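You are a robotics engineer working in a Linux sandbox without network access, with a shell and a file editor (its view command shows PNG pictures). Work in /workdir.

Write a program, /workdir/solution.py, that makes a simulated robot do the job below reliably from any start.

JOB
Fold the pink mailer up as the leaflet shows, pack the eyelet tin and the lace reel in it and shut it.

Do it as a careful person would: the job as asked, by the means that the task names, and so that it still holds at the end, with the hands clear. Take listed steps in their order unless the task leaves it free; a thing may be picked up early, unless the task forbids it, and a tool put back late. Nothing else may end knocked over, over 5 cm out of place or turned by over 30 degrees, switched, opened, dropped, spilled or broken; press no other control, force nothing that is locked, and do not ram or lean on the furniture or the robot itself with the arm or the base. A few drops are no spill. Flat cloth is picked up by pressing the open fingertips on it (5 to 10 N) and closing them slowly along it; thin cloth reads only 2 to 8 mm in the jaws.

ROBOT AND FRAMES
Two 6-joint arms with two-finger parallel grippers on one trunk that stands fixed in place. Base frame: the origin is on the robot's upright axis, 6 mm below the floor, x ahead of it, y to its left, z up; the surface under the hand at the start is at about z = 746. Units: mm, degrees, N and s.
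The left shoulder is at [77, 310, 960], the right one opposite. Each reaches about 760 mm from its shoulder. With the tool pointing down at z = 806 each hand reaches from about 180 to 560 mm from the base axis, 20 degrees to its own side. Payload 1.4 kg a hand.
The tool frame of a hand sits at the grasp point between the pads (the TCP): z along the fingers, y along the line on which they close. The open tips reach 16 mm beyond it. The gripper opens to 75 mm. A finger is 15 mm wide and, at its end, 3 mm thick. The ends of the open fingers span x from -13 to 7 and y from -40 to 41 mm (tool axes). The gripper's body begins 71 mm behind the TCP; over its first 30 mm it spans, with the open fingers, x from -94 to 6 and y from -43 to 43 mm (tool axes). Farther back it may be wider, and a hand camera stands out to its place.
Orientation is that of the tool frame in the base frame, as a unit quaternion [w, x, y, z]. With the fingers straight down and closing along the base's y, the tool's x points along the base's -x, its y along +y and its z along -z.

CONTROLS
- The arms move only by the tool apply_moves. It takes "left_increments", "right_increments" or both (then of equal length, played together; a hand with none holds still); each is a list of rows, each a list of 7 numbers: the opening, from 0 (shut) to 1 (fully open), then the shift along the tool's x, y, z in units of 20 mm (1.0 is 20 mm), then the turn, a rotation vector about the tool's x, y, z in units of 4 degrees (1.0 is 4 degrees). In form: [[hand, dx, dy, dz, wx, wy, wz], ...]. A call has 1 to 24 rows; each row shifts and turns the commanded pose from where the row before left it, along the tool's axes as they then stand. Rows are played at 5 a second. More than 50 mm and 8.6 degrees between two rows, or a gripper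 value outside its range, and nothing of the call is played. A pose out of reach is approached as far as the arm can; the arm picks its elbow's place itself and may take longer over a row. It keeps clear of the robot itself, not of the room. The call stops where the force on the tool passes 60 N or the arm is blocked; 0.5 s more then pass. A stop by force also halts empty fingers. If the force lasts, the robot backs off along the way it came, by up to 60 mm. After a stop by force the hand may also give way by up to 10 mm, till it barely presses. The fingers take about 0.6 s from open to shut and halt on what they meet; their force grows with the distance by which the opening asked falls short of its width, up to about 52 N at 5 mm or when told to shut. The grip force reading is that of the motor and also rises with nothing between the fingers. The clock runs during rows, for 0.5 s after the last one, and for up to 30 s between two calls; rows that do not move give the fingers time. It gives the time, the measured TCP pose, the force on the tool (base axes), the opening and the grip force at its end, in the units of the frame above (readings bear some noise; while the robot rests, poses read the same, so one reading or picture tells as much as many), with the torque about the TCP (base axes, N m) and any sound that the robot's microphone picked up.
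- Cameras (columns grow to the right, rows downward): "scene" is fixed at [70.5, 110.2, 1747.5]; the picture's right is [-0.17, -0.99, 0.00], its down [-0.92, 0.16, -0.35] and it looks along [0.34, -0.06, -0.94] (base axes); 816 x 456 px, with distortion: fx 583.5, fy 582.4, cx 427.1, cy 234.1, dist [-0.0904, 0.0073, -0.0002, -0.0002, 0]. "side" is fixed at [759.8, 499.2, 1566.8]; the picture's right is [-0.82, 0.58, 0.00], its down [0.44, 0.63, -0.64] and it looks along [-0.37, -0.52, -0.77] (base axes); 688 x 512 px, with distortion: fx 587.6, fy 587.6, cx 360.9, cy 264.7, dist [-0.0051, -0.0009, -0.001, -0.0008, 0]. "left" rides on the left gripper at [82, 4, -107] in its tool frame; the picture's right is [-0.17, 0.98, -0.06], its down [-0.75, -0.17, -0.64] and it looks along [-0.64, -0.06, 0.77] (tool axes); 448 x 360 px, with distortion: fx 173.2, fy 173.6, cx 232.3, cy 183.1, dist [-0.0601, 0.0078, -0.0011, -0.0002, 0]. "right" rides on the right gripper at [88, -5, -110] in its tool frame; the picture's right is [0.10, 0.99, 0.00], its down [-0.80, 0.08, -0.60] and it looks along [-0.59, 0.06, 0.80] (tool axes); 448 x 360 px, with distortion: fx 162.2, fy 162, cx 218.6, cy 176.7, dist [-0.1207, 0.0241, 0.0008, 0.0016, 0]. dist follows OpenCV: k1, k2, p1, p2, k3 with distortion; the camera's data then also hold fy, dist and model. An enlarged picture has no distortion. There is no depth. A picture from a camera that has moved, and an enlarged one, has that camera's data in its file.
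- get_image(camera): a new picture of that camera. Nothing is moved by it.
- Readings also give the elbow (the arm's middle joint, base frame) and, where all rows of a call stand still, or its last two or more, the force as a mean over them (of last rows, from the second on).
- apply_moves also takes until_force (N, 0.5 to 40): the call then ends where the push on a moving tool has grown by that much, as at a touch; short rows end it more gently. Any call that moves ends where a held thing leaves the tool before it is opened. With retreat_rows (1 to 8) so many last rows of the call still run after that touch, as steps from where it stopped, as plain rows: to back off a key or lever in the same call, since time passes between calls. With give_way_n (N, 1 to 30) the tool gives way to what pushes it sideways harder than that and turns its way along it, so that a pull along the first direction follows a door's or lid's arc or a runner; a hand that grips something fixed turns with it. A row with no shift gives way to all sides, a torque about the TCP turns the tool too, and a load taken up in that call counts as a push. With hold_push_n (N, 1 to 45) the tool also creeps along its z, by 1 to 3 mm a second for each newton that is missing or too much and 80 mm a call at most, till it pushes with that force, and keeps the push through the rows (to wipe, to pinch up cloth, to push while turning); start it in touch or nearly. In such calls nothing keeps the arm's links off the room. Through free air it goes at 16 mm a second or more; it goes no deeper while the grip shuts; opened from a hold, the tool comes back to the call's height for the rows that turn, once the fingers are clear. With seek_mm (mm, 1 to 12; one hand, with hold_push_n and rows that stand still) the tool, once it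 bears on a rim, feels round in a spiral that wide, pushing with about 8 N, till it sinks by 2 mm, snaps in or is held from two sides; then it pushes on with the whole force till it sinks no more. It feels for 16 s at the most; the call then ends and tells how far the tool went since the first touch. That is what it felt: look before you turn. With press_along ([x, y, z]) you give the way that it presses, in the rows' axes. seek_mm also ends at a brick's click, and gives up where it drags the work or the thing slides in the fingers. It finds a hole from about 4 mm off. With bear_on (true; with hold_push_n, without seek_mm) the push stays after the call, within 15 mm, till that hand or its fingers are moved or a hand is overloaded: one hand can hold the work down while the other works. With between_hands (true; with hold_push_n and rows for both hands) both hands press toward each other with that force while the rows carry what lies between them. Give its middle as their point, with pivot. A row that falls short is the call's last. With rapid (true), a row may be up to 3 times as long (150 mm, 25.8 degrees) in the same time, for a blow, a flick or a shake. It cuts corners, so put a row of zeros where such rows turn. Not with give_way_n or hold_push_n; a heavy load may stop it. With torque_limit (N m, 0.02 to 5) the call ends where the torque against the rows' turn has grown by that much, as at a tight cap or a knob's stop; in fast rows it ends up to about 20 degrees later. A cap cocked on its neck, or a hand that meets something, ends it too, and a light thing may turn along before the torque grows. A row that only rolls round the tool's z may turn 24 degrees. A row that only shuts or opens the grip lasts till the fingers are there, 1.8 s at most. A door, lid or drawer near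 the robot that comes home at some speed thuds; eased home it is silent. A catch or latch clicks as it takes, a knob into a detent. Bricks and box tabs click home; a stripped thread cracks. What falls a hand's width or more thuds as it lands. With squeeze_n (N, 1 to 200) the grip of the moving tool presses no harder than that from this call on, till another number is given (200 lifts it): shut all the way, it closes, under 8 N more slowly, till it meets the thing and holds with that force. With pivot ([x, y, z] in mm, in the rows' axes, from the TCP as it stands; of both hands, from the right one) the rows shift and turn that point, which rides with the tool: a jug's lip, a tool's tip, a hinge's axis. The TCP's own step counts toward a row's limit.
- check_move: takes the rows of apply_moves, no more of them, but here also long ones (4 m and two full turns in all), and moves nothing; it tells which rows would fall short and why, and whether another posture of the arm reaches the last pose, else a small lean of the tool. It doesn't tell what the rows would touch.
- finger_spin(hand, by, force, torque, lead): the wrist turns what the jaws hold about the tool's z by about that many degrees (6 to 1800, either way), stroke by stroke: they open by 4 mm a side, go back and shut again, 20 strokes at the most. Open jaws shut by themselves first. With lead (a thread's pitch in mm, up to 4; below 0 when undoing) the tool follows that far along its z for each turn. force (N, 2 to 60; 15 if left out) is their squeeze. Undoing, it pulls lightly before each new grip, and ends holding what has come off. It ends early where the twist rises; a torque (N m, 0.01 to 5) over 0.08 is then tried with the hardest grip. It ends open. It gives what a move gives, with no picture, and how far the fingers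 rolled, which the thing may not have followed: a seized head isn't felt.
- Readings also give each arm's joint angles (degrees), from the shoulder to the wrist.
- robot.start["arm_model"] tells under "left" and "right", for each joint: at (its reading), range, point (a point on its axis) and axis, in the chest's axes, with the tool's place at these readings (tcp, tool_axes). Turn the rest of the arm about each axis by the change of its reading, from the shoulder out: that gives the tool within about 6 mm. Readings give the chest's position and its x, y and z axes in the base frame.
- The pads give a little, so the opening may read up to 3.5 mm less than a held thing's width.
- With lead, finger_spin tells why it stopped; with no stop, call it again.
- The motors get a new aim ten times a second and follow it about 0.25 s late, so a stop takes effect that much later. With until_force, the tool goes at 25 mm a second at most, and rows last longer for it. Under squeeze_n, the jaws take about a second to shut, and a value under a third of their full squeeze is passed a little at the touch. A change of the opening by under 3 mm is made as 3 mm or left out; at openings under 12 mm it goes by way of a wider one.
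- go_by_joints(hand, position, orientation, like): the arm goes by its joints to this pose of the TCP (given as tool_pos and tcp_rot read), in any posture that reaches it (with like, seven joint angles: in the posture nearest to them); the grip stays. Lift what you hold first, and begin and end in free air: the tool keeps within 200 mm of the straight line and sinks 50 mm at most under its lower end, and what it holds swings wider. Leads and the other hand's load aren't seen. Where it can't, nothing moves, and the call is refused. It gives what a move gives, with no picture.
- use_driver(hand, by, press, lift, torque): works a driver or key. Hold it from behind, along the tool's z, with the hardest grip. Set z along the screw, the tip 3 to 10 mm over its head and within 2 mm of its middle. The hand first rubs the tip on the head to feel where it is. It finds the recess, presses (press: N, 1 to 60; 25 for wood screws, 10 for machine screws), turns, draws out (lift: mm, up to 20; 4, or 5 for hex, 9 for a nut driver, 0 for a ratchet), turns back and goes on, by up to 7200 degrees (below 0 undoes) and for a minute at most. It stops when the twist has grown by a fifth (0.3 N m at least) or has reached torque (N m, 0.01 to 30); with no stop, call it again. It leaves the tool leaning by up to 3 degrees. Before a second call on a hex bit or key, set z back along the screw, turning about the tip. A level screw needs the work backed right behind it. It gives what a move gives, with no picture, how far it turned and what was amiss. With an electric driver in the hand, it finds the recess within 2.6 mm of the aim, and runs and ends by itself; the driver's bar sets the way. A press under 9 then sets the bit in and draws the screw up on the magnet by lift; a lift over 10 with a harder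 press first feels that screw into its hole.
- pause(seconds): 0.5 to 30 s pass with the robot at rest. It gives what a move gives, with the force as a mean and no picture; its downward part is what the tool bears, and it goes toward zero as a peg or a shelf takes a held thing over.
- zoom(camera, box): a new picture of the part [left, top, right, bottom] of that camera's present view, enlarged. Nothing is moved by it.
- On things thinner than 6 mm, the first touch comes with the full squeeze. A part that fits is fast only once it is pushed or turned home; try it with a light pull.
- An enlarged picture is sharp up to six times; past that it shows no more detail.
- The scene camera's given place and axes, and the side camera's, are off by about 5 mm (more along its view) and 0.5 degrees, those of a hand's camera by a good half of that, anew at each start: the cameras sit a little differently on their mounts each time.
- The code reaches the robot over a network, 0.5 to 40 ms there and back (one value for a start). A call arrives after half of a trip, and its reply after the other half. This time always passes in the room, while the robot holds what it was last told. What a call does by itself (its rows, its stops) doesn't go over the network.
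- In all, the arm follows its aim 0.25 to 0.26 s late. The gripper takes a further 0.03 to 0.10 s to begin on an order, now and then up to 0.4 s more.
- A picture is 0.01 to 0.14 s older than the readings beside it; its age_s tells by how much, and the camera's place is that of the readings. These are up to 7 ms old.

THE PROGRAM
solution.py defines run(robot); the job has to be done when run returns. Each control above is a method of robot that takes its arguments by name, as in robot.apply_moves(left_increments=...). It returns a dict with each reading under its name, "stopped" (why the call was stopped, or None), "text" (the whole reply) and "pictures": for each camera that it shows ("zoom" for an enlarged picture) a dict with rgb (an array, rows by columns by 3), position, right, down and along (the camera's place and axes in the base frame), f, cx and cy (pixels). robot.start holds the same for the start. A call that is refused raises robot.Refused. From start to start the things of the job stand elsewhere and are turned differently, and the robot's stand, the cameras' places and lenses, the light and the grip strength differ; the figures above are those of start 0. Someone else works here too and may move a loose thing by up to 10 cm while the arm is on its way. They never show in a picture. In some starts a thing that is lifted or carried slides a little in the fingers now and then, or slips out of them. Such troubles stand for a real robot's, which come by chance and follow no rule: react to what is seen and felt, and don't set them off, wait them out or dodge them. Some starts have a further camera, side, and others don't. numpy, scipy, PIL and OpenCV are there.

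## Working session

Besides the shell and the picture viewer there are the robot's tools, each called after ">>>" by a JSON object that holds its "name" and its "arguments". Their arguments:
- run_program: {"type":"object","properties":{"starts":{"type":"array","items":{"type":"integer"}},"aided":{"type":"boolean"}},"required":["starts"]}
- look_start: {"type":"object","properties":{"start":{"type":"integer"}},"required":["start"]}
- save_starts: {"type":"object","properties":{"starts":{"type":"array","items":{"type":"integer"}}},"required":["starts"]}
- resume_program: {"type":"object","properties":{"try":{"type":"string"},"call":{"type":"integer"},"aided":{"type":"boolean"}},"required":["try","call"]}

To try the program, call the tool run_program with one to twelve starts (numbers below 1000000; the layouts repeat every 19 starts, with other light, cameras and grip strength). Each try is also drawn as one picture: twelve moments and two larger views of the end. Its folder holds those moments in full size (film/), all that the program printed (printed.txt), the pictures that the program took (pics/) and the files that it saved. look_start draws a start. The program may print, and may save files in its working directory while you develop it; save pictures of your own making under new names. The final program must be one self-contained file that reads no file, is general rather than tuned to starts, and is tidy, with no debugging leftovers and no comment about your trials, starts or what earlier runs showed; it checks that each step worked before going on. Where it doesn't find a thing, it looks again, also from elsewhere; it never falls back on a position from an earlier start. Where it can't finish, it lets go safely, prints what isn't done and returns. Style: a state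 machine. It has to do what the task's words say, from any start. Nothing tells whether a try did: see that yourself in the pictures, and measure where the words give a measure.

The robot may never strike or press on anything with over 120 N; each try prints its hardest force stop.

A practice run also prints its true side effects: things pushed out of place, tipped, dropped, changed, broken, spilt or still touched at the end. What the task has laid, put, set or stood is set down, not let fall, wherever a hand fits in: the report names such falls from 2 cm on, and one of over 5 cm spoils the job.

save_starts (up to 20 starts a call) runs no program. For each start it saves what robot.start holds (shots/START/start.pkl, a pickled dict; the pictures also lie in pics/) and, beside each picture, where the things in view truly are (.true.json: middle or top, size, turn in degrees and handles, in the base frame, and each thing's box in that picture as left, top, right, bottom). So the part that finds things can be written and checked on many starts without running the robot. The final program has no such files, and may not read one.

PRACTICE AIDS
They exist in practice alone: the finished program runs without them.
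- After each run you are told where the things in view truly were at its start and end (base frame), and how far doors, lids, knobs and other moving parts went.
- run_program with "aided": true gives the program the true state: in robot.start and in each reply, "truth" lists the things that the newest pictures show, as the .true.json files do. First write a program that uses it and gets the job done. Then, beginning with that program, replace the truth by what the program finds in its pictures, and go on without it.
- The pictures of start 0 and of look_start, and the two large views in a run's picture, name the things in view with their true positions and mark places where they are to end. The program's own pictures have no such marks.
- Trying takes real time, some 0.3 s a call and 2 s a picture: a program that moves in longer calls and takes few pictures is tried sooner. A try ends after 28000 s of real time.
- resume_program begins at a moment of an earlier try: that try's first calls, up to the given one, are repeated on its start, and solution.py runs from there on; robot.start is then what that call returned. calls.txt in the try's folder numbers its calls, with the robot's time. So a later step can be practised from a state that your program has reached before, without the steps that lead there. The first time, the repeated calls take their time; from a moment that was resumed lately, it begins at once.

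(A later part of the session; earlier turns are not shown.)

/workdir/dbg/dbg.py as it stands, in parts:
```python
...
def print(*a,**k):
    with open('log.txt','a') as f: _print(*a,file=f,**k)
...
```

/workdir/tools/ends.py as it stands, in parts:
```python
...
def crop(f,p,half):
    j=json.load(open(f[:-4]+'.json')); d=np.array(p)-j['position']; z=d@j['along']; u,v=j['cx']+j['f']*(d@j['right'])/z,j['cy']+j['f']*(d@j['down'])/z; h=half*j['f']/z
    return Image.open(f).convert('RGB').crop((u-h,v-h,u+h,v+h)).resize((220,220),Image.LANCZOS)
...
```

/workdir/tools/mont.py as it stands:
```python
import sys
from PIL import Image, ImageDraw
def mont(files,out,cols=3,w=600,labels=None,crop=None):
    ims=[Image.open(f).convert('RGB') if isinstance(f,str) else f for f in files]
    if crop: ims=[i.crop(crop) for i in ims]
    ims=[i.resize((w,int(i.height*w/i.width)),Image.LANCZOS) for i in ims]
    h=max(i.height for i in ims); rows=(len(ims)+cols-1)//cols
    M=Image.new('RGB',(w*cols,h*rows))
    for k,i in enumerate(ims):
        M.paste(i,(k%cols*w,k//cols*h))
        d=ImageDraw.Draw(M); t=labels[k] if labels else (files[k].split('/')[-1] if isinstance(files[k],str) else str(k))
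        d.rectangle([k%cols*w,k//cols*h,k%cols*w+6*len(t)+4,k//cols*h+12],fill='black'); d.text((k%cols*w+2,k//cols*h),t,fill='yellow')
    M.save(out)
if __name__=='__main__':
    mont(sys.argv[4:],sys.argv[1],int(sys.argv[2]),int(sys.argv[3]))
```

```bash
cd /workdir && ls runs/133_start240/pics | grep -v json | tail -48 | tr '\n' ' '; python3 tools/mont.py v/m.png 4 480 $(for n in 424 432 458 467 477 487 495 508 519 527 535 546; do ls runs/133_start240/pics/${n}_*.png; done)
```

```text
359_left.png 360_right.png 364_right.png 372_zoom.png 373_left.png 374_right.png 392_zoom.png 393_left.png 394_right.png 411_zoom.png 412_left.png 413_right.png 424_zoom.png 425_left.png 426_right.png 432_zoom.png 433_left.png 434_right.png 458_zoom.png 459_left.png 460_right.png 467_zoom.png 468_left.png 469_right.png 477_zoom.png 478_left.png 479_right.png 487_zoom.png 488_left.png 489_right.png 495_zoom.png 496_left.png 497_right.png 508_zoom.png 509_left.png 510_right.png 519_zoom.png 520_left.png 521_right.png 527_zoom.png 528_left.png 529_right.png 535_zoom.png 536_left.png 537_right.png 546_zoom.png 547_left.png 548_right.png 
```

View /workdir/v/m.png

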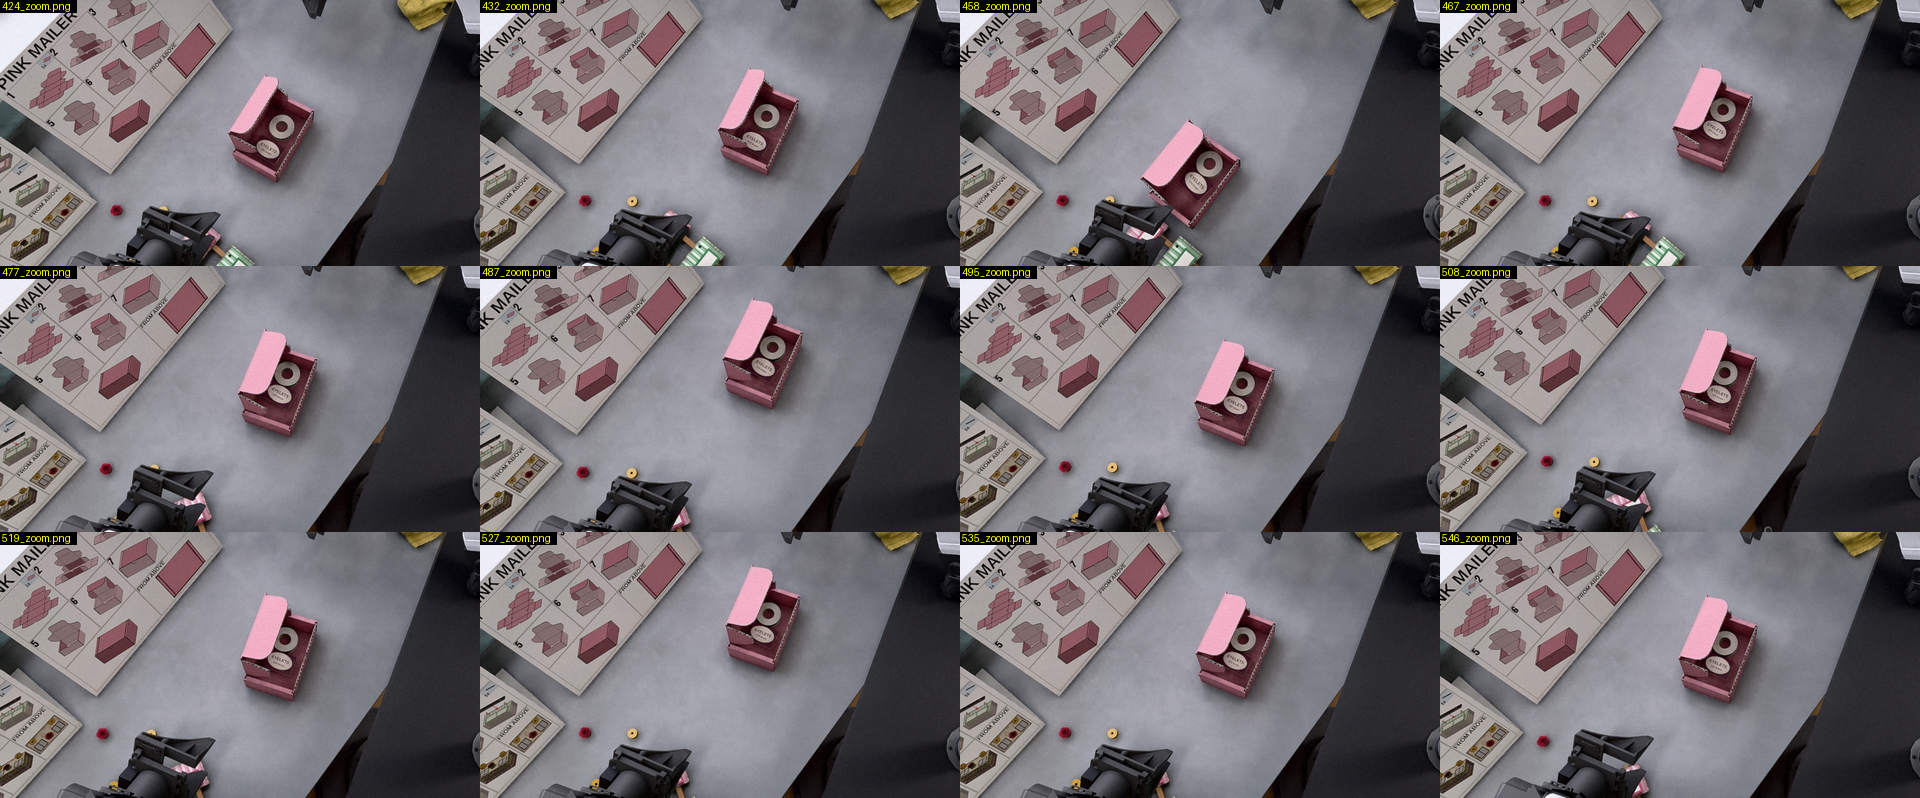

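```bash
cd /workdir && python3 - <<'E'
from PIL import Image
import glob
ims=[]
for n in (432,458,467,477,519,546):
    f=glob.glob(f'runs/133_start240/pics/{n}_*.png')[0]
    im=Image.open(f); print(im.size)
    w,h=im.size
    ims.append(im.crop((int(w*.35),int(h*.15),int(w*.75),int(h*.9))).resize((600,620)))
M=Image.new('RGB',(1800,1240))
for i,im in enumerate(ims): M.paste(im,(i%3*600,i//3*620))
M.save('v/m.png')
E
python3 tools/mont.py v/m2.png 4 448 $(for n in 433 434 459 460 468 469 547 548; do ls runs/133_start240/pics/${n}_*.png; done)
```

```text
(816, 453)
(816, 453)
(816, 453)
(816, 453)
(816, 453)
(816, 453)
```

View /workdir/v/m.png

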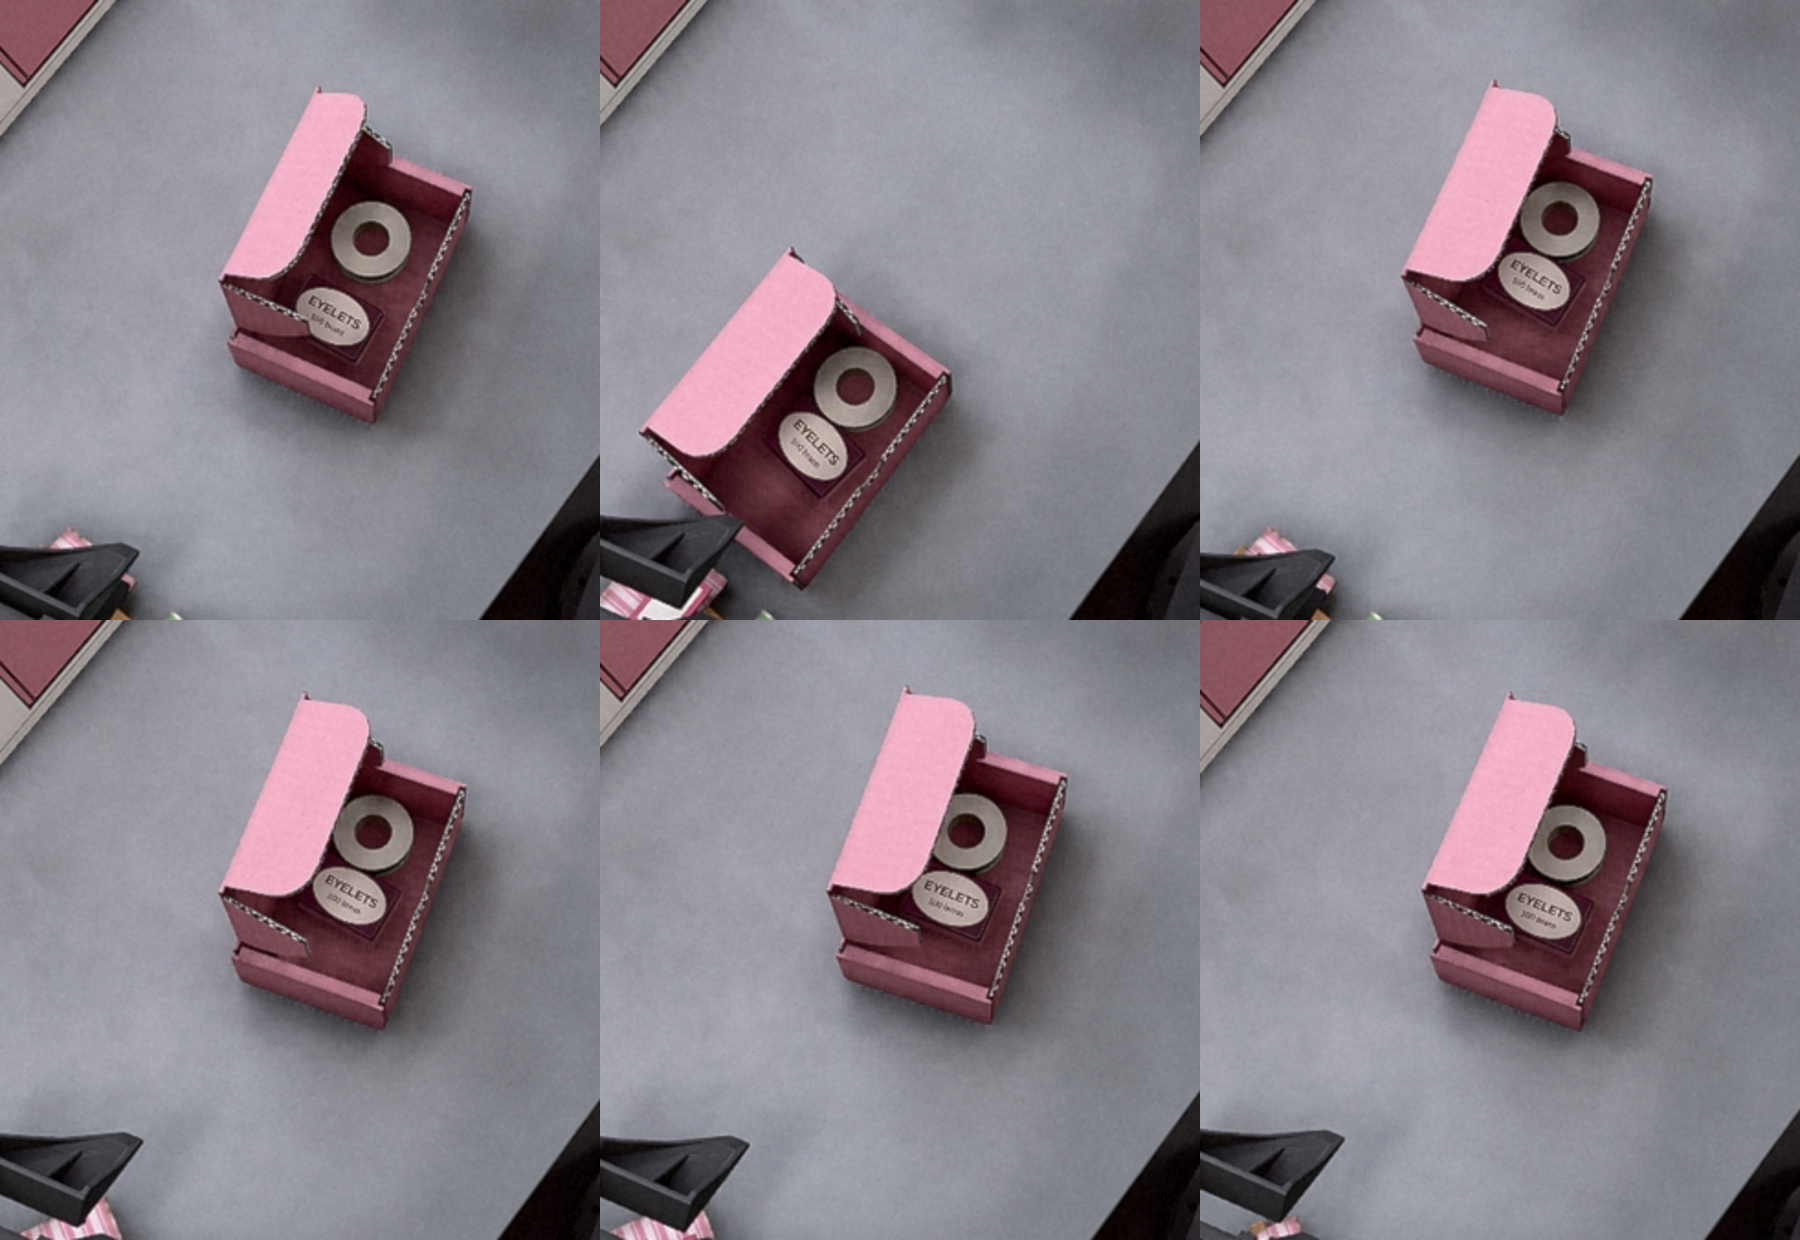

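View /workdir/v/m2.png

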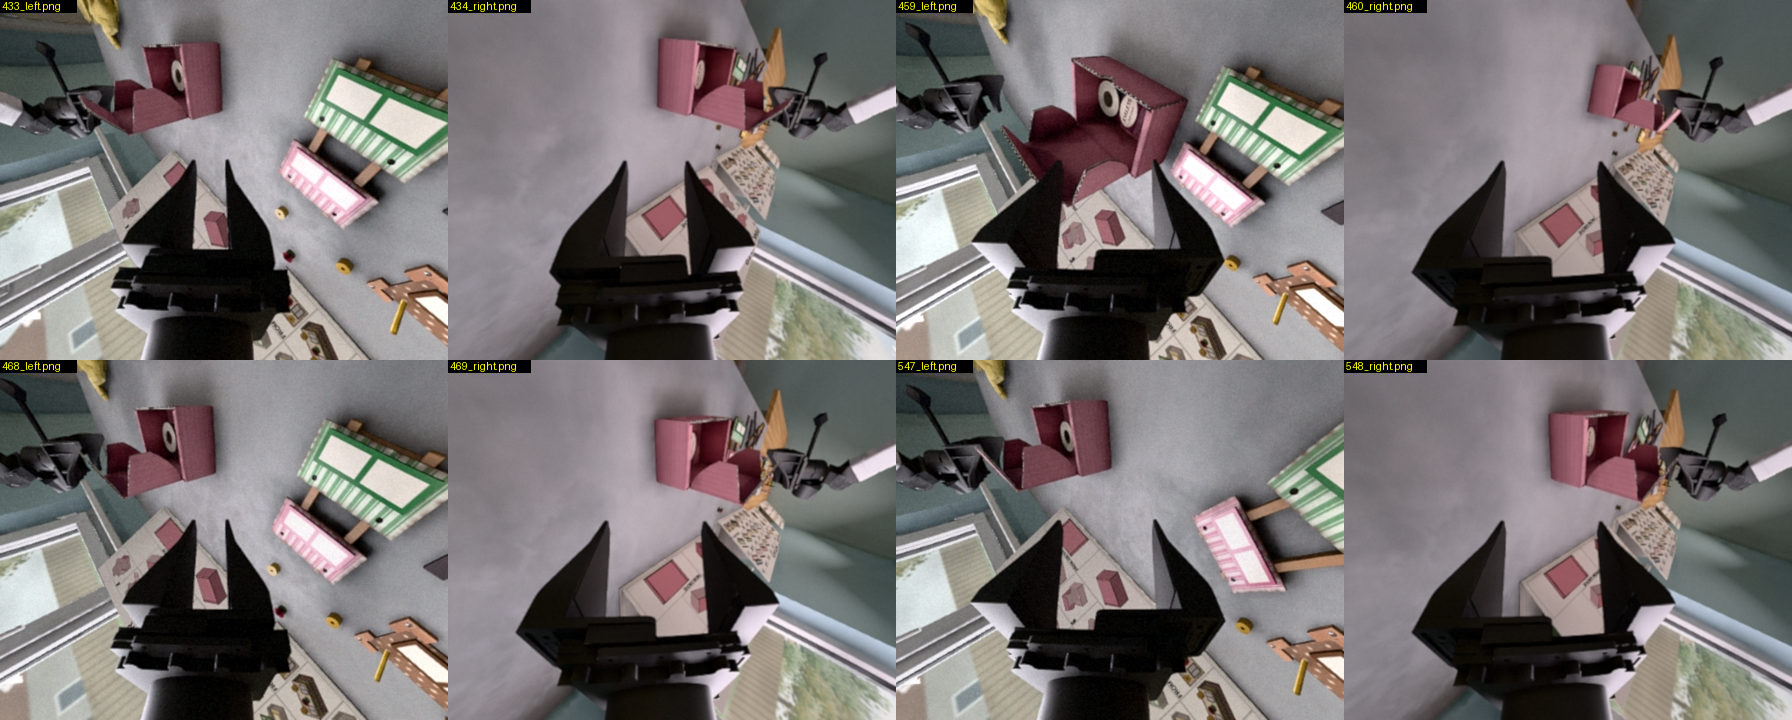

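```bash
cd /workdir && cat src/c_utable.py; sed -n 1,260p src/i_room.py
```

```text
# ---------------------------------------------------------------- the table and the things on it

TABLE_PLAN = Plan((140, -560), (800, 560), 2)
CLUTTER_HEIGHT = 20
THING_HEIGHT = 17.5
Thing = namedtuple('Thing', 'match place yaw scale')


def slopes(image):
    """The slope of an image on a plan, along x and along y."""
    return np.stack([cv2.Sobel(image, -1, 0, 1), cv2.Sobel(image, -1, 1, 0)], -1) / 8


def distance_from(mask):
    """For each cell of the table's plan how far it is from a mask; below 0 within it."""
    outside, inside = (cv2.distanceTransform(part.astype('u1'), cv2.DIST_L2, 5) for part in (mask == 0, mask > 0))
    return np.clip(outside - inside, -300, 300) * TABLE_PLAN.step


class Table:
    """Where the table top is bare, where other things stand on it, and where it ends."""

    def __init__(self, view, blank):
        self.height = blank[2, 3] - CARD / 2
        pixels = TABLE_PLAN.pixels(view, self.height)
        self.seen = view.holds(pixels)
        shades = np.log(sample(view.rgb, pixels) + 20)
        edges = np.linalg.norm(slopes(shades), axis=-1).max(-1) > 0.042
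        edges = cv2.morphologyEx(edges.astype('u1'), cv2.MORPH_OPEN, np.ones((2, 2)))
        card = cv2.dilate(TABLE_PLAN.mask([apply(blank, outline) for *_, outline in PANELS.values()]), disc(4))
        smooth = cv2.morphologyEx((self.seen & (edges + card == 0)).astype('u1'), cv2.MORPH_OPEN, disc(4))
        parts = cv2.connectedComponents(smooth)[1]
        beside = (cv2.dilate(card, disc(10)) & smooth) > 0
        tint = shades - np.median(shades[beside], 0)
        bare = np.isin(parts, parts[beside & (np.ptp(tint, axis=-1) < 0.05) & (abs(tint[..., 1]) < 0.3)])
        under_base = np.round(TABLE_PLAN.cells(apply(blank, PANELS['base'][3]))).astype('i4')
        hull = cv2.convexHull(np.vstack([cv2.findNonZero(bare.astype('u1')).reshape(-1, 2), under_base]))
        top = cv2.fillConvexPoly(np.zeros_like(card), hull, 1)
        self.from_edge = distance_from(top == 0)
        near_side = np.maximum.accumulate(top, 0) == 0
        clutter = self.seen & ~bare & ~near_side & (card == 0)
        self.clutter = cv2.morphologyEx(clutter.astype('u1'), cv2.MORPH_OPEN, disc(3))
        self.from_clutter = distance_from(self.clutter)

    def free(self, place):
        """Notes that what stands at a place is a thing of the job, not clutter."""
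        self.clutter[np.linalg.norm(TABLE_PLAN.xy - place[:2], axis=-1) < 48] = 0
        self.clutter = cv2.morphologyEx(self.clutter, cv2.MORPH_OPEN, disc(3))
        self.from_clutter = distance_from(self.clutter)

    def look_up(self, distances, points):
        return sample(distances, np.clip(TABLE_PLAN.cells(points), 0, vec(*distances.shape[::-1]) - 1))

    def gaps(self, points):
        """How far points are from the clutter, which is taken to be the higher the wider it is."""
        beside = self.look_up(self.from_clutter, points)
        return beside + np.maximum(points[:, 2] - self.height - CLUTTER_HEIGHT, 0)

    def inset(self, points):
        return self.look_up(self.from_edge, points)


def oval(half_length, half_width):
    angles = np.radians(np.arange(0, 360, 9))
    round_one = np.column_stack([np.cos(angles), np.sin(angles), 0 * angles])
    return round_one * (half_length, half_width, 0), unit(round_one * (half_width, half_length, 0))


# Outlines on a thing's top: points, outward normals, and whether it gets brighter (1), darker (-1) or either outward.
MARKINGS = {
    'lace reel': [(*oval(11.3, 11.3), 1), (*oval(25.8, 25.8), -1)],
    'eyelet tin': [(*oval(27.5, 18), -1), (*rim_of(vec((30, 21, 0), (-30, 21, 0), (-30, -21, 0), (30, -21, 0))), 0)],
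}


def edge_ways(normals):
    """An edge's direction with its sense, and without it."""
    x, y = normals[..., 0], normals[..., 1]
    return np.stack([x, y, x * x - y * y, 2 * x * y], -1)


def marking(name, yaw, scale):
    """Points on a thing's outlines, and weights on the edge ways that are expected there."""
    rotation = turn(yaw * EZ).T
    weights = [edge_ways(normals @ rotation) * (sense, sense, 1 - abs(sense), 1 - abs(sense)) / (2 * len(normals))
               for _, normals, sense in MARKINGS[name]]
    return scale * np.vstack([points for points, *_ in MARKINGS[name]]) @ rotation, np.vstack(weights)


def find_thing(view, table, name, middle=vec(470, 0), reach=560):
    """The best match for a thing within reach of a place. One that stands free counts for more."""
    plan = Plan(np.maximum(middle[:2] - reach, (120, -600)), np.minimum(middle[:2] + reach, (820, 600)), 2)
    top = table.height + THING_HEIGHT
    slope = slopes(np.log(sample(view.rgb[..., 1], plan.pixels(view, top)) + 20))
    steep = np.linalg.norm(slope, axis=-1, keepdims=True)
    ways = (edge_ways(unit(slope)) * steep / (steep + 0.02)).astype('f4')
    ring = cv2.circle(np.zeros((65, 65), 'f4'), (32, 32), 28, 1, 6)
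    crowded = cv2.filter2D(sample(table.clutter, TABLE_PLAN.cells(plan.xy)).astype('f4'), -1, 0.3 * ring / ring.sum())
    found = []
    for yaw in range(0, 180, 12) if 'tin' in name else [0]:
        points, weights = marking(name, yaw, 1)
        template = np.zeros((41, 41, 4), 'f4')
        np.add.at(template, tuple(np.round(points[:, :2] / 2).astype(int).T + 20), weights)
        _, match, _, (column, row) = cv2.minMaxLoc(cv2.matchTemplate(ways, template, cv2.TM_CCORR) - crowded[20:-20, 20:-20])
        found.append((match, *plan.xy[row + 20, column + 20], yaw, 1))

    def score(x):
        points, weights = marking(name, x[2], np.clip(x[3], 0.88, 1.12))
        return (sample(ways, plan.cells(points[:, :2] + x[:2])) * weights).sum() - sample(crowded, plan.cells([x]))[0]

    x = climb(score, vec(*max(found)[1:]), vec(1, 1, 3, 0.04), 10)
    return Thing(score(x), vec(*x[:2], table.height), x[2], np.clip(x[3], 0.88, 1.12))


# ---------------------------------------------------------------- making room for a step

HOME = vec(390, -30)
AMPLE = 10
LEAST_ELBOW = 46
THING_RADIUS = {'lace reel': 27, 'eyelet tin': 38}
ON_TABLE = vec((-40, 60, 0), (-40, -60, 0), (40, 78, 0), (40, -78, 0))


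class DryArm(Arm):
    """An arm that only notes where its moves end, or all their rows."""

    def __init__(self, arm, all_rows):
        vars(self).update(vars(arm), queue=[], stop=None, all_rows=all_rows)

    def pose(self):
        return self.goal

    def holds(self, least, most):
        return True

    def add(self, goal, force, _):
        self.goal, self.force = goal, force
        self.queue.append(self.stop)
        if self.all_rows:
            self.note()

    def to(self, *where, **how):
        super().to(*where, **how)
        self.note()

    def note(self):
        self.stop = self.queue[-1] = (self, self.goal, self.point, self.grip, self.force, self.work)


class Rehearsal(Job):
    """A step that is gone through without moving, to tell by how many millimetres it clears its limits."""

    def __init__(self, job, *acts, avoid=()):
        vars(self).update(vars(job), body=self, angles=dict(job.angles), things=dict(job.things),
                          clicked=set(job.clicked), news='click')
        self.arms = {hand: DryArm(arm, len(avoid) > 0) for hand, arm in job.body.arms.items()}
        self.left, self.right = self.arms.values()
        self.avoid, self.stages, self.shapes = avoid, {}, {}
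        for act in acts:
            act(self)
            self.stand_back(self.left, self.right)
            self.play()
        self.stages, self.shapes = list(self.stages.values()), np.unique(np.vstack(list(self.shapes.values())).round(), axis=0)

    def play(self, **_):
        paths = [arm.queue or [arm.stop] for arm in self.arms.values()]
        for row in range(max(map(len, paths))):
            stops = [stop for path in paths if (stop := path[min(row, len(path) - 1)])]
            self.stages[tuple(map(id, stops))] = stops
        self.shapes[(*self.angles.values(), *self.mailer.flat)] = self.card()
        self.left.queue, self.right.queue = [], []

    def stand_back(self, *arms):
        for arm in arms:
            arm.stop = None
            arm.queue.append(None)

    def pause(self, *_):
        pass

    def glance(self, _):
        """The mailer comes a little nearer as its back wall is turned up."""
        self.set_mailer(self.mailer @ frame(origin=-8 * EX))

    def stage_margin(self, stops, motion):
        margins, real, commanded = [AMPLE], [], []
        for arm, goal, point, grip, force, work in stops:
            q, room = arm.joints_at(motion @ goal)
            read = arm.read_joints(q)[0]
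            middles, radii = arm.balls(q)
            real.append((middles, radii))
            commanded.append(arm_balls(arm.hand, read + arm.yielding(read, point, force), grip))
            margins += [2 * room + 4, q[2] - LEAST_ELBOW, (self.table.gaps(middles) - radii).min() + 12,
                        chest_gap(commanded[-1]) - CHEST_ROOM - 4]
            if len(self.avoid):
                margins.append((cdist(middles, apply(work, self.avoid)).min(1) - radii).min() - 8)
        return min(margins + [arm_gap(*real) + 4, arm_gap(*commanded) + 7] if len(stops) == 2 else margins)

    def arm_margin(self, margin, floor, motion=np.eye(4)):
        """The least of a margin and those of the arms; the reckoning ends as soon as it is under the floor."""
        for index, stops in enumerate(list(self.stages)):
            if margin <= floor:
                break
            if (less := self.stage_margin(stops, motion)) < margin:
                margin = less
                self.stages.insert(0, self.stages.pop(index))
        return margin

    def margin(self, floor=-np.inf, motion=np.eye(4)):
        """The margin of card and arms, with the mailer moved."""
        return self.arm_margin(min(self.table.gaps(apply(motion, self.shapes)).min() + 3,
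                                   self.table.inset(apply(motion @ self.mailer, ON_TABLE)).min()), floor, motion)

    def low_points(self):
        """Points where card or a hand comes as low as the things' tops."""
        hands = [apply(goal, HAND_BALLS[:, :3]) + HAND_BALLS[:, 3:] * unit((x, y, -1))
                 for stops in self.stages for _, goal, *_ in stops for x in (-1, 1) for y in (-1, 1)]
        points = np.vstack([self.shapes, *hands])
        return points[points[:, 2] < self.table.height + THING_HEIGHT + 6]


def choose(options, cost, margin):
    """The option whose margin, less its cost, is greatest, and that margin."""
    best = (-np.inf, None, -np.inf)
    for option in sorted(options, key=cost):
        floor = best[0] + cost(option)
        if floor >= AMPLE:
            break
        if (value := min(margin(option, floor), AMPLE)) > floor:
            best = (value - cost(option), option, value)
    return best[1:]


def raised_card(job):
    card = job.card()
    return card[card[:, 2] > job.table.height + 14]


def way_to(job, spot, count):
    return [blend(job.mailer, spot, share, vec(60, 0, 0)) for share in np.arange(1, count + 1) / count]


def best_spot(job, step_margin):
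    """The mailer's pose that suits a step best of those that it can be slid to, and its margin."""
    card, back = job.card(), inverse(job.mailer)
    now = min(job.table.gaps(card).min(), -2)

    def margin(spot, floor):
        value = step_margin(floor, spot @ back)
        for pose in way_to(job, spot, 6) if value > floor else ():
            value = min(value, job.table.gaps(apply(pose @ back, card)).min() - now + 15)
        return value

    spots = [frame(turn(yaw * EZ), (x, y, job.mailer[2, 3]))
             for x in range(260, 441, 10) for y in range(-210, 151, 20) for yaw in range(-35, 36, 5)]
    return choose(spots, lambda spot: np.linalg.norm(spot[:2, 3] - HOME) / 25 + 8 * abs(spot[1, 0]), margin)


def pull_blank(job, spot):
    """Draws the flat blank nearer, with the fingertips on the table behind its side walls."""
    arms = job.left, job.right
    for arm in arms:
        arm.to((64, 170 * arm.sign, 90), across(arm, 30), CORNER, 0, pace=40)
        arm.to((64, 170 * arm.sign, 8))
    job.body.play()
    for arm in arms:
        arm.to((62, 170 * arm.sign, -2), force=-EZ, pace=3)
        arm.to((45, 170 * arm.sign, -3), force=(-3, 0, -6), pace=4)
    for pose in way_to(job, spot, 4):
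        job.set_mailer(pose)
        for arm in arms:
            arm.to((45, 170 * arm.sign, -3), force=(-3, 0, -6), pace=7)
        job.body.play()
    for arm in arms:
        arm.to(arm.place() + 8 * EX, rows=2)
        let_up(arm)


def fold_first_ear(job):
    """Folds the back ear that is easier to reach where the blank lies, or first draws the blank nearer."""
    def cost(option):
        (_, hold, heading, back), pull = option
        return abs(hold[0] - 45) / 12 + abs(heading) / 20 + abs(back) / 4 + (pull and 5 + pull / 30)

    def margin(option, floor):
        spot = job.mailer @ frame(origin=-option[1] * EX)
        on_table = job.table.inset(apply(spot, ON_TABLE)).min() if option[1] else AMPLE
        return rehearsal(*option[0]).arm_margin(on_table, floor, spot @ inverse(job.mailer))

    @functools.cache
    def rehearsal(hand, *stance):
        return Rehearsal(job, lambda dry: fold_back_ear(dry, dry.arms[hand], *stance))

    stances = itertools.product(HANDS, ((0, 50), (20, 50), (40, 65), (80, 60)), (0, -25, 25, -50, 50), (0, -10, 12))
    ((hand, *stance), pull), _ = choose(itertools.product(stances, (0, 40, 60, 80, 100, 130)), cost, margin)
    if pull:
        pull_blank(job, job.mailer @ frame(origin=-pull * EX))
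    else:
        fold_back_ear(job, job.body.arms[hand], *stance)


def slide_mailer(job, spot, hand, lean):
    """Slides the mailer over the table by its front wall or, with the hand leaning back, by a back ear."""
    arm = job.body.arms[hand]
    if lean is None:
        hold_front_wall(job, arm)
    else:
        take_back_ear(job, arm, lean)
    arm.by(4 * EZ, rows=2)
    held = inverse(job.mailer) @ arm.goal
    for pose in way_to(job, spot, 4):
        job.set_mailer(pose)
        arm.to(apply(held, arm.point), held[:3, :3], pace=8, swing=2)
    arm.by(-3 * EZ, rows=2)
    job.body.play()
    leave_pinch(arm)


def handles(job):
    """The ways to take hold of the mailer."""
    if job.angles['front'] > 70:
        return [(hand, None) for hand in HANDS if job.angles['lid'] < 25 and not 20 < job.angles[hand + ' outer'] < 80]
    return [(hand, lean) for hand in HANDS for lean in (0, 15, 30) if job.angles[hand + ' back ear'] > 70]


def shift_mailer(job, spot):
    def margin(handle, floor):
        return Rehearsal(job, lambda dry: slide_mailer(dry, spot, *handle)).arm_margin(AMPLE, floor)

    handle, _ = choose(handles(job), lambda handle: (handle[1] or 0) / 15, margin)
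    slide_mailer(job, spot, *handle)


# ---------------------------------------------------------------- moving and packing the things

GRASP = vec(0, 0, 10)
PACK_LEAN = 35
Grasp = namedtuple('Grasp', 'hand heading lean width askew lengthwise')


def shoulder_bearing(hand, place):
    return np.degrees(np.arctan2(place[1] - 300 * SIGN[hand], place[0] - 60))


def grasps(job, name, leans):
    """The ways to take a thing that are within reach. The tin squares itself up in jaws that are a little askew."""
    thing = job.things[name]
    for hand, lean, off in itertools.product(HANDS, leans, range(-180, 180, 10)):
        heading, askew, width = (thing.yaw + off + 180) % 360 - 180, 0, 49
        lengthwise = 'tin' in name and abs(cos(off)) < 0.7
        if 'tin' in name:
            askew, width = abs((off + 45) % 90 - 45), 60 if lengthwise else 42
        grasp, arm = Grasp(hand, heading, lean, width * thing.scale, askew, lengthwise), job.body.arms[hand]
        rotation = turn(heading * EZ) @ across(arm, lean)
        if askew <= (0 if lengthwise else 20) and abs(heading - shoulder_bearing(hand, thing.place)) < 100:
            if arm.joints_at(frame(rotation, thing.place + 10 * EZ - rotation @ GRASP))[1] > -8:
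                yield grasp


def awkwardness(grasp, place):
    return (abs(grasp.heading - shoulder_bearing(grasp.hand, place)) / 40 + grasp.askew / 5 + abs(grasp.lean - 30) / 10
            + 4 * grasp.lengthwise - SIGN[grasp.hand] * place[1] / 100)


def over(arm, place, heading, lean, height, **how):
    """Queues bringing the jaws to a thing's place on the table, or so much higher."""
    arm.work = np.eye(4)
    low = 1.5 + (CORNER - GRASP) @ vec(abs(sin(lean)), 0, cos(lean))
    arm.to(place + (low + height) * EZ, turn(heading * EZ) @ across(arm, lean), GRASP, **how)


def carry_low(job, name, grasp, place, heading):
```

```bash
cd /workdir && cat src/a_kin.py; cat dbg/dbg.py
```

```text
"""Folds the pink mailer up, packs the eyelet tin and the lace reel in it and shuts it.

A state machine, STATES at the end of this file, does the work. After each act a model of the folded card is
fitted to new camera views, and the first state that they don't show as done is the next one.
Units: mm, degrees, N and s.
"""
import contextlib
import functools
import itertools
import re
from collections import Counter, namedtuple

import cv2
import numpy as np
from scipy.ndimage import binary_fill_holes, gaussian_filter1d
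from scipy.optimize import least_squares
from scipy.spatial.distance import cdist
from scipy.spatial.transform import Rotation

HANDS = ('left', 'right')
SIGN = {'left': 1, 'right': -1}
OTHER = {'left': 'right', 'right': 'left'}
EX, EY, EZ = np.eye(3)
DOWN = np.diag([-1.0, 1.0, -1.0])


# ---------------------------------------------------------------- geometry

def vec(*values):
    return np.array(values, float)


def unit(v):
    v = np.asarray(v, float)
    return v / (np.linalg.norm(v, axis=-1, keepdims=True) + 1e-12)


def turn(degrees):
    """Rotation matrix of a rotation vector given in degrees."""
    return cv2.Rodrigues(np.radians(np.asarray(degrees, float)))[0]


def turn_of(matrix):
    return np.degrees(Rotation.from_matrix(matrix).as_rotvec())


def frame(rotation=np.eye(3), origin=(0, 0, 0)):
    pose = np.eye(4)
    pose[:3, :3] = rotation
    pose[:3, 3] = origin
    return pose


def inverse(pose):
    return frame(pose[:3, :3].T, -pose[:3, :3].T @ pose[:3, 3])


def apply(pose, points):
    return np.asarray(points, float) @ pose[:3, :3].T + pose[:3, 3]


def about(point, degrees):
    """The motion that turns by a rotation vector about a point."""
    rotation = turn(degrees)
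    return frame(rotation, point - rotation @ point)


# ---------------------------------------------------------------- arm kinematics

WRIST = vec(-44, 0, -166.3)
JOINT_LOW = vec(-148, -88, 2, -88, 2, -118)
JOINT_HIGH = vec(173, 118, 175, 88, 178, 118)
JOINT_HOME = vec(0, 0, 90, 0, 90, 0)


def chain(hand, q):
    """Tool pose, joint places and joint axes at the joint angles q."""
    s = SIGN[hand]
    links = [vec(60, 300 * s, 960), vec(20, 0, 0), vec(0, 0, 264), vec(245, 0, 60), vec(74, 0, 0), vec(0, 0, 0)]
    local_axes = [-s * EZ, EY, EY, EY, s * EZ, -s * EX]
    place, rotation, places, axes = np.zeros(3), np.eye(3), [], []
    for link, axis, angle in zip(links, local_axes, q - JOINT_HOME):
        place = place + rotation @ link
        places.append(place)
        axes.append(rotation @ axis)
        rotation = rotation @ turn(axis * angle)
    rotation = rotation @ np.column_stack([-EZ, EY, EX])
    return frame(rotation, place - rotation @ WRIST), np.array(places), np.array(axes)


def joints_for(hand, pose):
    """Joint angles for a tool pose, and how many degrees they stay inside their limits."""
    s = SIGN[hand]
    wrist = apply(pose, WRIST) - vec(60, 300 * s, 960)
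    heading = np.degrees(np.arctan2(wrist[1], wrist[0]))
    tool = turn(-heading * EZ) @ pose[:3, :3]
    pitch = np.arctan2(-tool[2, 2], tool[0, 2])
    swing = np.degrees(np.arcsin(np.clip(tool[1, 2], -1, 1)))
    rest = turn(-swing * EZ) @ turn(-np.degrees(pitch) * EY) @ tool
    roll = np.degrees(np.arctan2(rest[2, 1], rest[1, 1]))
    out = np.hypot(wrist[0], wrist[1]) - 20 - 74 * np.cos(pitch)
    up = wrist[2] + 74 * np.sin(pitch)
    upper, fore, span = 264.0, np.hypot(245, 60), np.hypot(out, up)
    bend = np.arccos(np.clip((span ** 2 - upper ** 2 - fore ** 2) / (2 * upper * fore), -1, 1))
    shoulder = np.degrees(np.arctan2(out, up) - np.arctan2(fore * np.sin(bend), upper + fore * np.cos(bend)))
    elbow = np.degrees(bend + np.arctan2(60, 245))
    q = vec(-s * heading, shoulder, elbow, np.degrees(pitch) - shoulder - elbow + 90, 90 + s * swing, -s * roll)
    return q, min(np.min(q - JOINT_LOW), np.min(JOINT_HIGH - q), (upper + fore - 8 - span) / 2)


CHEST_FRONT, CHEST_TOP = 150, 835
HAND_BALLS = np.array(2 * [(0, 0, 10, 7), (-10, 0, -10, 17), (-22, 0, -35, 28)]
                      + [(-44, 0, -112, 30), (-44, 0, -140, 30), (85, 0, -115, 21), (50, 0, -125, 12), (15, 0, -125, 12)]
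                      + [(x, y, -72, 26) for x in (-14, -72) for y in (-21, 21)], float)
JAW_SIDES = np.array([-1] * 3 + [1] * 3 + [0] * 5 + [-1, 1] * 2)


def arm_balls(hand, q, grip=0):
    """Middles and radii of balls that cover the fingers, the hand, the wrist motors and the forearm."""
    pose, places, axes = chain(hand, q)
    out = SIGN[hand] * axes[4]
    arm = [places[4], places[4] + 40 * out, places[4] + 75 * out, places[3],
           *(places[3] + k * (places[2] - places[3]) for k in (0.2, 0.4, 0.6))]
    x, y, z, radii = HAND_BALLS.T
    opened = np.c_[x, JAW_SIDES * np.maximum(abs(y), 0.62 * grip), z]
    return np.vstack([apply(pose, opened), arm]), np.r_[radii, 36, 38, 38, 42, 32, 32, 32]


def chest_gap(balls):
    middles, radii = balls
    beyond = middles[:, [0, 2]] - (CHEST_FRONT, CHEST_TOP)
    plate = np.linalg.norm(np.maximum(beyond, 0), axis=1) + np.minimum(beyond.max(1), 0)
    post = np.hypot(middles[:, 0] - 60, abs(middles[:, 1]) - 300) - 50 + np.maximum(middles[:, 2] - 1000, 0)
    return (np.minimum(plate, post) - radii).min()


def arm_gap(one, other):
    return (np.linalg.norm(one[0][:, None] - other[0], axis=2) - one[1][:, None] - other[1]).min()


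# ======== debugging wrapper ========
import pickle, time, traceback, sys
np.set_printoptions(precision=1,suppress=True,linewidth=200)
_print=print
def print(*a,**k):
    with open('log.txt','a') as f: _print(*a,file=f,**k)
TRUE={'pink mailer '+k.replace('wing','lid wing').replace('outer','outer wall').replace('inner','inner wall').replace('top','wall top').replace('flap','tuck flap')+(' wall' if k in('front','back') else ''):k for k in PANELS}
def short(a,lim=1.5): return ' '.join(('%s=%.1f' if k in CFG.get('exact',()) else '%s=%.0f')%(''.join(w[0] for w in k.split()) if ' ' in k else k,a[k]) for k in PANELS if k in a and abs(a[k])>lim)
class Count:
    def __init__(s,robot): s.robot=robot; s.start=robot.start; s.n=0; s.Refused=robot.Refused; s.T={}; s.new={}; s.t=0; s.W=None; s.note(robot.start); s.trace=(); s.side=None
    def note(s,r):
        s.t=r.get('t',s.t)
        for t in r.get('truth',[]):
            if 'now' in t or 'now' not in s.T.get(t['name'],{}): s.T[t['name']]=s.new[t['name']]=t
        ex=[l for l in r.get('text','').split('\n') if l and not l.startswith(('stops so far','t:','left_','right_','chest')) and 'joints allow' not in l]
        if ex and s.n and 'pictures' not in r or ex and not r.get('pictures'): print('  TEXT',s.n,[e[:150] for e in ex])
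    def __getattr__(s,k):
        f=getattr(s.robot,k)
        def g(**kw): s.n+=1; r=f(**kw); s.note(r); return r
        return g
    def angles(s,new=False): return {k:t['now'] for n,t in (s.new if new else s.T).items() if (k:=TRUE.get(n)) and 'now' in t}
    def pose(s,name='pink mailer'):
        m=s.T[name]; return (np.eye(4) if s.W is None else s.W)@frame(turn(EZ*(m['yaw']+90*(name=='pink mailer'))),m['centre'])
def side_zoom(job,half=150,p=(20,0,50)):
    R=job.robot; box=apply(job.mailer,vec(*p)+half*np.array([(1,0,0),(-1,0,0),(0,1,0),(0,-1,0),(0,0,1),(0,0,-1)]))
    if R.side is None: job.scene(box)
    else: R.zoom(camera='side',box=R.side.box_round(box))
def peek(job,cams=('left','right'),tag=''):
    R=job.robot
    if cams: R.new={}
    for c in cams:
        if c=='side': side_zoom(job,*CFG.get('zoom',()))
        else: R.get_image(camera=c)
    if 'pink mailer' in R.T:
        d=inverse(job.mailer)@R.pose(); print('     ==',tag,R.n,d[:3,3].round(),'%.0f'%turn_of(d[:3,:3])[2],R.T['pink mailer']['tilt'] or '',short(R.angles(True)))
_play=Body.play
def play(s,**o):
    f=traceback.extract_stack()[-2]; k=CFG.get('fine',{}).get(f.name)
    while k and max(len(a.queue) for a in s.arms.values())>k:
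        keep={h:(a.queue[k:],a.goal,a.force) for h,a in s.arms.items()}
        for a in s.arms.values(): a.queue=a.queue[:k]
        _play(s,**o); o={}; print('  fine',*['%s %s w%.0f'%(h[0],a.place().round(),a.width) for h,a in s.arms.items()],end=''); peek(JOB,['side'])
        for h,a in s.arms.items(): a.queue=keep[h][0]
    mv=[a for a in s.arms.values() if a.queue]; _play(s,**o)
    if s.robot.trace and mv:
        f=traceback.extract_stack()[-2]
        if f.name=='look': return
        fm=lambda v,k='%.0f':','.join(k%x for x in v)
        print(f.name[:8],*['%s %s off %s F %s w%.0f |'%(a.hand[0],fm(a.place()+a.lag()),fm(-a.lag()),fm(a.force@a.work[:3,:3],'%.1f'),a.width) for a in mv],end='')
        peek(JOB,[mv[0].hand if c=='own' else OTHER[mv[0].hand] if c=='other' else c for c in s.robot.trace])
Body.play=play
_vinit=View.__init__
VIEWS=[]
def vinit(s,picture,pose): _vinit(s,picture,pose); s.picture=picture; VIEWS.append(s); del VIEWS[:-3]
View.__init__=vinit
def pack_view(v): return dict(v.picture,rgb=cv2.imencode('.png',v.picture['rgb'])[1],pose=v.pose)
def slim(v): return v and dict(v.picture,rgb=v.picture['rgb'].shape,pose=v.pose)
def fat(d): return d and View(dict(d,rgb=np.zeros(d['rgb'],'u1')),d['pose'])
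_see=Job.see_mailer
def see(job,moved,*arms):
    R=job.robot; R.new={}
    if R.T or CFG.get('sides'): side_zoom(job,130)
    VIEWS.clear(); pose,ang,match,above=_see(job,moved,*arms); views=VIEWS[:]; aided='pink mailer' in R.T
    pickle.dump(dict(views=[pack_view(v) for v in views],moved=moved,angles=dict(job.angles),seen=job.seen,mailer=job.mailer,true=R.angles(True) if aided else ang,pose=R.pose() if aided else pose,T=R.T,W=R.W,things={k:t and tuple(t) for k,t in job.things.items()}),open('look_%03d.pkl'%R.n,'wb'))
    txt='  see %d (%.0f,%.0f,%.0f) %s'%(R.n,*pose[:2,3],turn_of(pose[:3,:3])[2],short({k:a for k,a in ang.items() if k in moved or abs(a-job.angles[k])>6},-1))
    if aided:
        d=inverse(pose)@R.pose(); bad={k:a for k,a in R.angles(True).items() if abs(a-ang[k])>6 and k.split()[-1] not in('top','inner')}
        if bad: txt+=' TRUE '+short(bad,-1)
        if np.hypot(*d[:2,3])>2.6 or abs(d[1,0])>.03 or R.T['pink mailer']['tilt']: txt+=' POSE %s %.0f tilt %s'%(d[:3,3].round(),turn_of(d[:3,:3])[2],R.T['pink mailer']['tilt'])
    print(txt+' MATCH %.2f'%match*int(match<.8 and len(arms)>1)); return pose,ang,match,above
Job.see_mailer=see
_find=find_thing
def tell(R,name,t): print('  thing',R.n,name[-4:],*(['%.2f'%t.match,t.place[:2].round(),'%.0f'%t.yaw,*(['err',e.round()] if name in R.T and np.hypot(*(e:=(t.place-R.pose(name)[:3,3])[:2]))>3 else [])] if t else ['LOST']))
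def find_thing(view,table,name,*near):
    t=_find(view,table,name,*near)
    if near and near[1]<100: tell(JOB.robot,name,t)
    return t
_look=Job.look
def look(job,*a):
    _look(job,*a); R=job.robot; old=R.__dict__.get('things',{})
    for name,t in job.things.items():
        if name not in old or bool(t)!=bool(old[name]) or t and np.linalg.norm(t.place-old[name].place)>5: tell(R,name,t)
    R.things=dict(job.things)
Job.look=look
_choose=choose
def choose(options,cost,margin):
    t=time.process_time(); o,m=_choose(options,cost,margin); f=traceback.extract_stack()[-2].name
    if any(g.name=='preparations' for g in traceback.extract_stack()) and f!='best_spot': return o,m
    print('  choose',f,'(%.0f,%.0f,%.0f)'%(*o[:2,3],turn_of(o[:3,:3])[2]) if f=='best_spot' else '%s h%.0f l%.0f w%.0f a%.0f'%o[:5] if isinstance(o,Grasp) else '%s h%.0f l%.0f w%.0f a%.0f'%o[0][:5]+' to %s %.0f'%(o[1][:2],o[3]) if f=='set_aside' else getattr(o,'hand',o),'m=%.0f %.0fs'%(m,time.process_time()-t)); return o,m
def mark(job,name):
    R=job.robot; T=job.table
    d=dict(job={k:v for k,v in job.__dict__.items() if k not in('robot','body','left','right','overview','table','things')},things={k:t and tuple(t) for k,t in job.things.items()},table=T and (T.height,*(cv2.imencode('.png',m.astype('u1'))[1] for m in (T.clutter,T.from_edge<0))),overview=slim(job.overview),side=slim(R.side),arms={h:a.__dict__ for h,a in job.body.arms.items()},R=dict(n=R.n,T=R.T,W=R.W),name=name)
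    pickle.dump(d,open('mark_%03d.pkl'%R.n,'wb')); print('MARK',R.n,name,'t=%.0f'%R.t)
def restore(d,R):
    job=Job.__new__(Job); job.clicked={h for h in HANDS if d['job']['angles'][h+' outer']>80}; job.tries=Counter(); job.failures=0; job.held=None; job.missed_at=np.zeros(3); job.match=1; job.seen=dict(d['job']['angles']); job.__dict__.update(d['job']); job.robot=R; R.__dict__.update(d['R']); job.overview=fat(d['overview']); R.side=fat(d['side'])
    job.things={k:t and Thing(*t) for k,t in d['things'].items()}; T=job.table=Table.__new__(Table); T.height=d['table'][0]; T.clutter,off=(cv2.imdecode(m,0) for m in d['table'][1:]); T.from_clutter,T.from_edge=distance_from(T.clutter),distance_from(off)
    b=job.body=Body.__new__(Body); b.robot=R; b.news=''; b.arms={h:Arm.__new__(Arm) for h in HANDS}
    for h in HANDS: b.arms[h].__dict__.update(d['arms'][h])
    job.left,job.right=b.left,b.right=b.arms.values(); return job
class Stop(BaseException): pass
def hit(name,keys): return any(k in name for k in keys)
_perform=perform
def perform(job,name,*a):
    R=job.robot; mark(job,name)
    if hit(name,CFG.get('stop',())): raise Stop
    R.trace=CFG.get('cams',('own',)) if hit(name,CFG.get('trace',())) else ()
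    _perform(job,name,*a)
    if hit(name,CFG.get('once',())): mark(job,'end'); raise Stop
_let_go=let_go
def let_go(job):
    print('TROUBLE',job.left.width,job.right.width,[(f.name,f.line[:70]) for f in traceback.extract_tb(sys.exc_info()[2])[1:] if f.name not in('to','add','by','play','<lambda>')]); _let_go(job)
_set=Job.set_mailer
def set_mailer(job,pose):
    R=job.robot; first=job.mailer is None; _set(job,pose)
    if first and 'pink mailer' in R.T: R.W=None; R.W=job.mailer@inverse(R.pose()); print('W',R.W[:3,3],pose[:3,3],'%.0f'%turn_of(pose[:3,:3])[2])
Job.set_mailer=set_mailer
def run(robot):
    global JOB
    R=Count(robot)
    if RESUME:
        job=restore(min(map(pickle.loads,RESUME),key=lambda d:sum(abs(d['arms'][h]['read']-reading(robot.start,h)).sum() for h in HANDS)),R)
    else:
        job=Job(R); p=robot.start['pictures'].get('side'); R.side=p and View(p,camera_pose(p))
    if RESUME and CFG.get('fresh',1): job.tries=Counter()
    JOB=job; job.angles.update(CFG.get('angles',{}))
    try: work(job); mark(job,'end'); _print('left:',states_left(job)[:1],short(R.angles()))
    except Stop: pass
_fit=fit_arm
def fit_arm(*a):
    m=_fit(*a); print('fit',a[0].hand,m[1],m[0][0][0]); return m
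```

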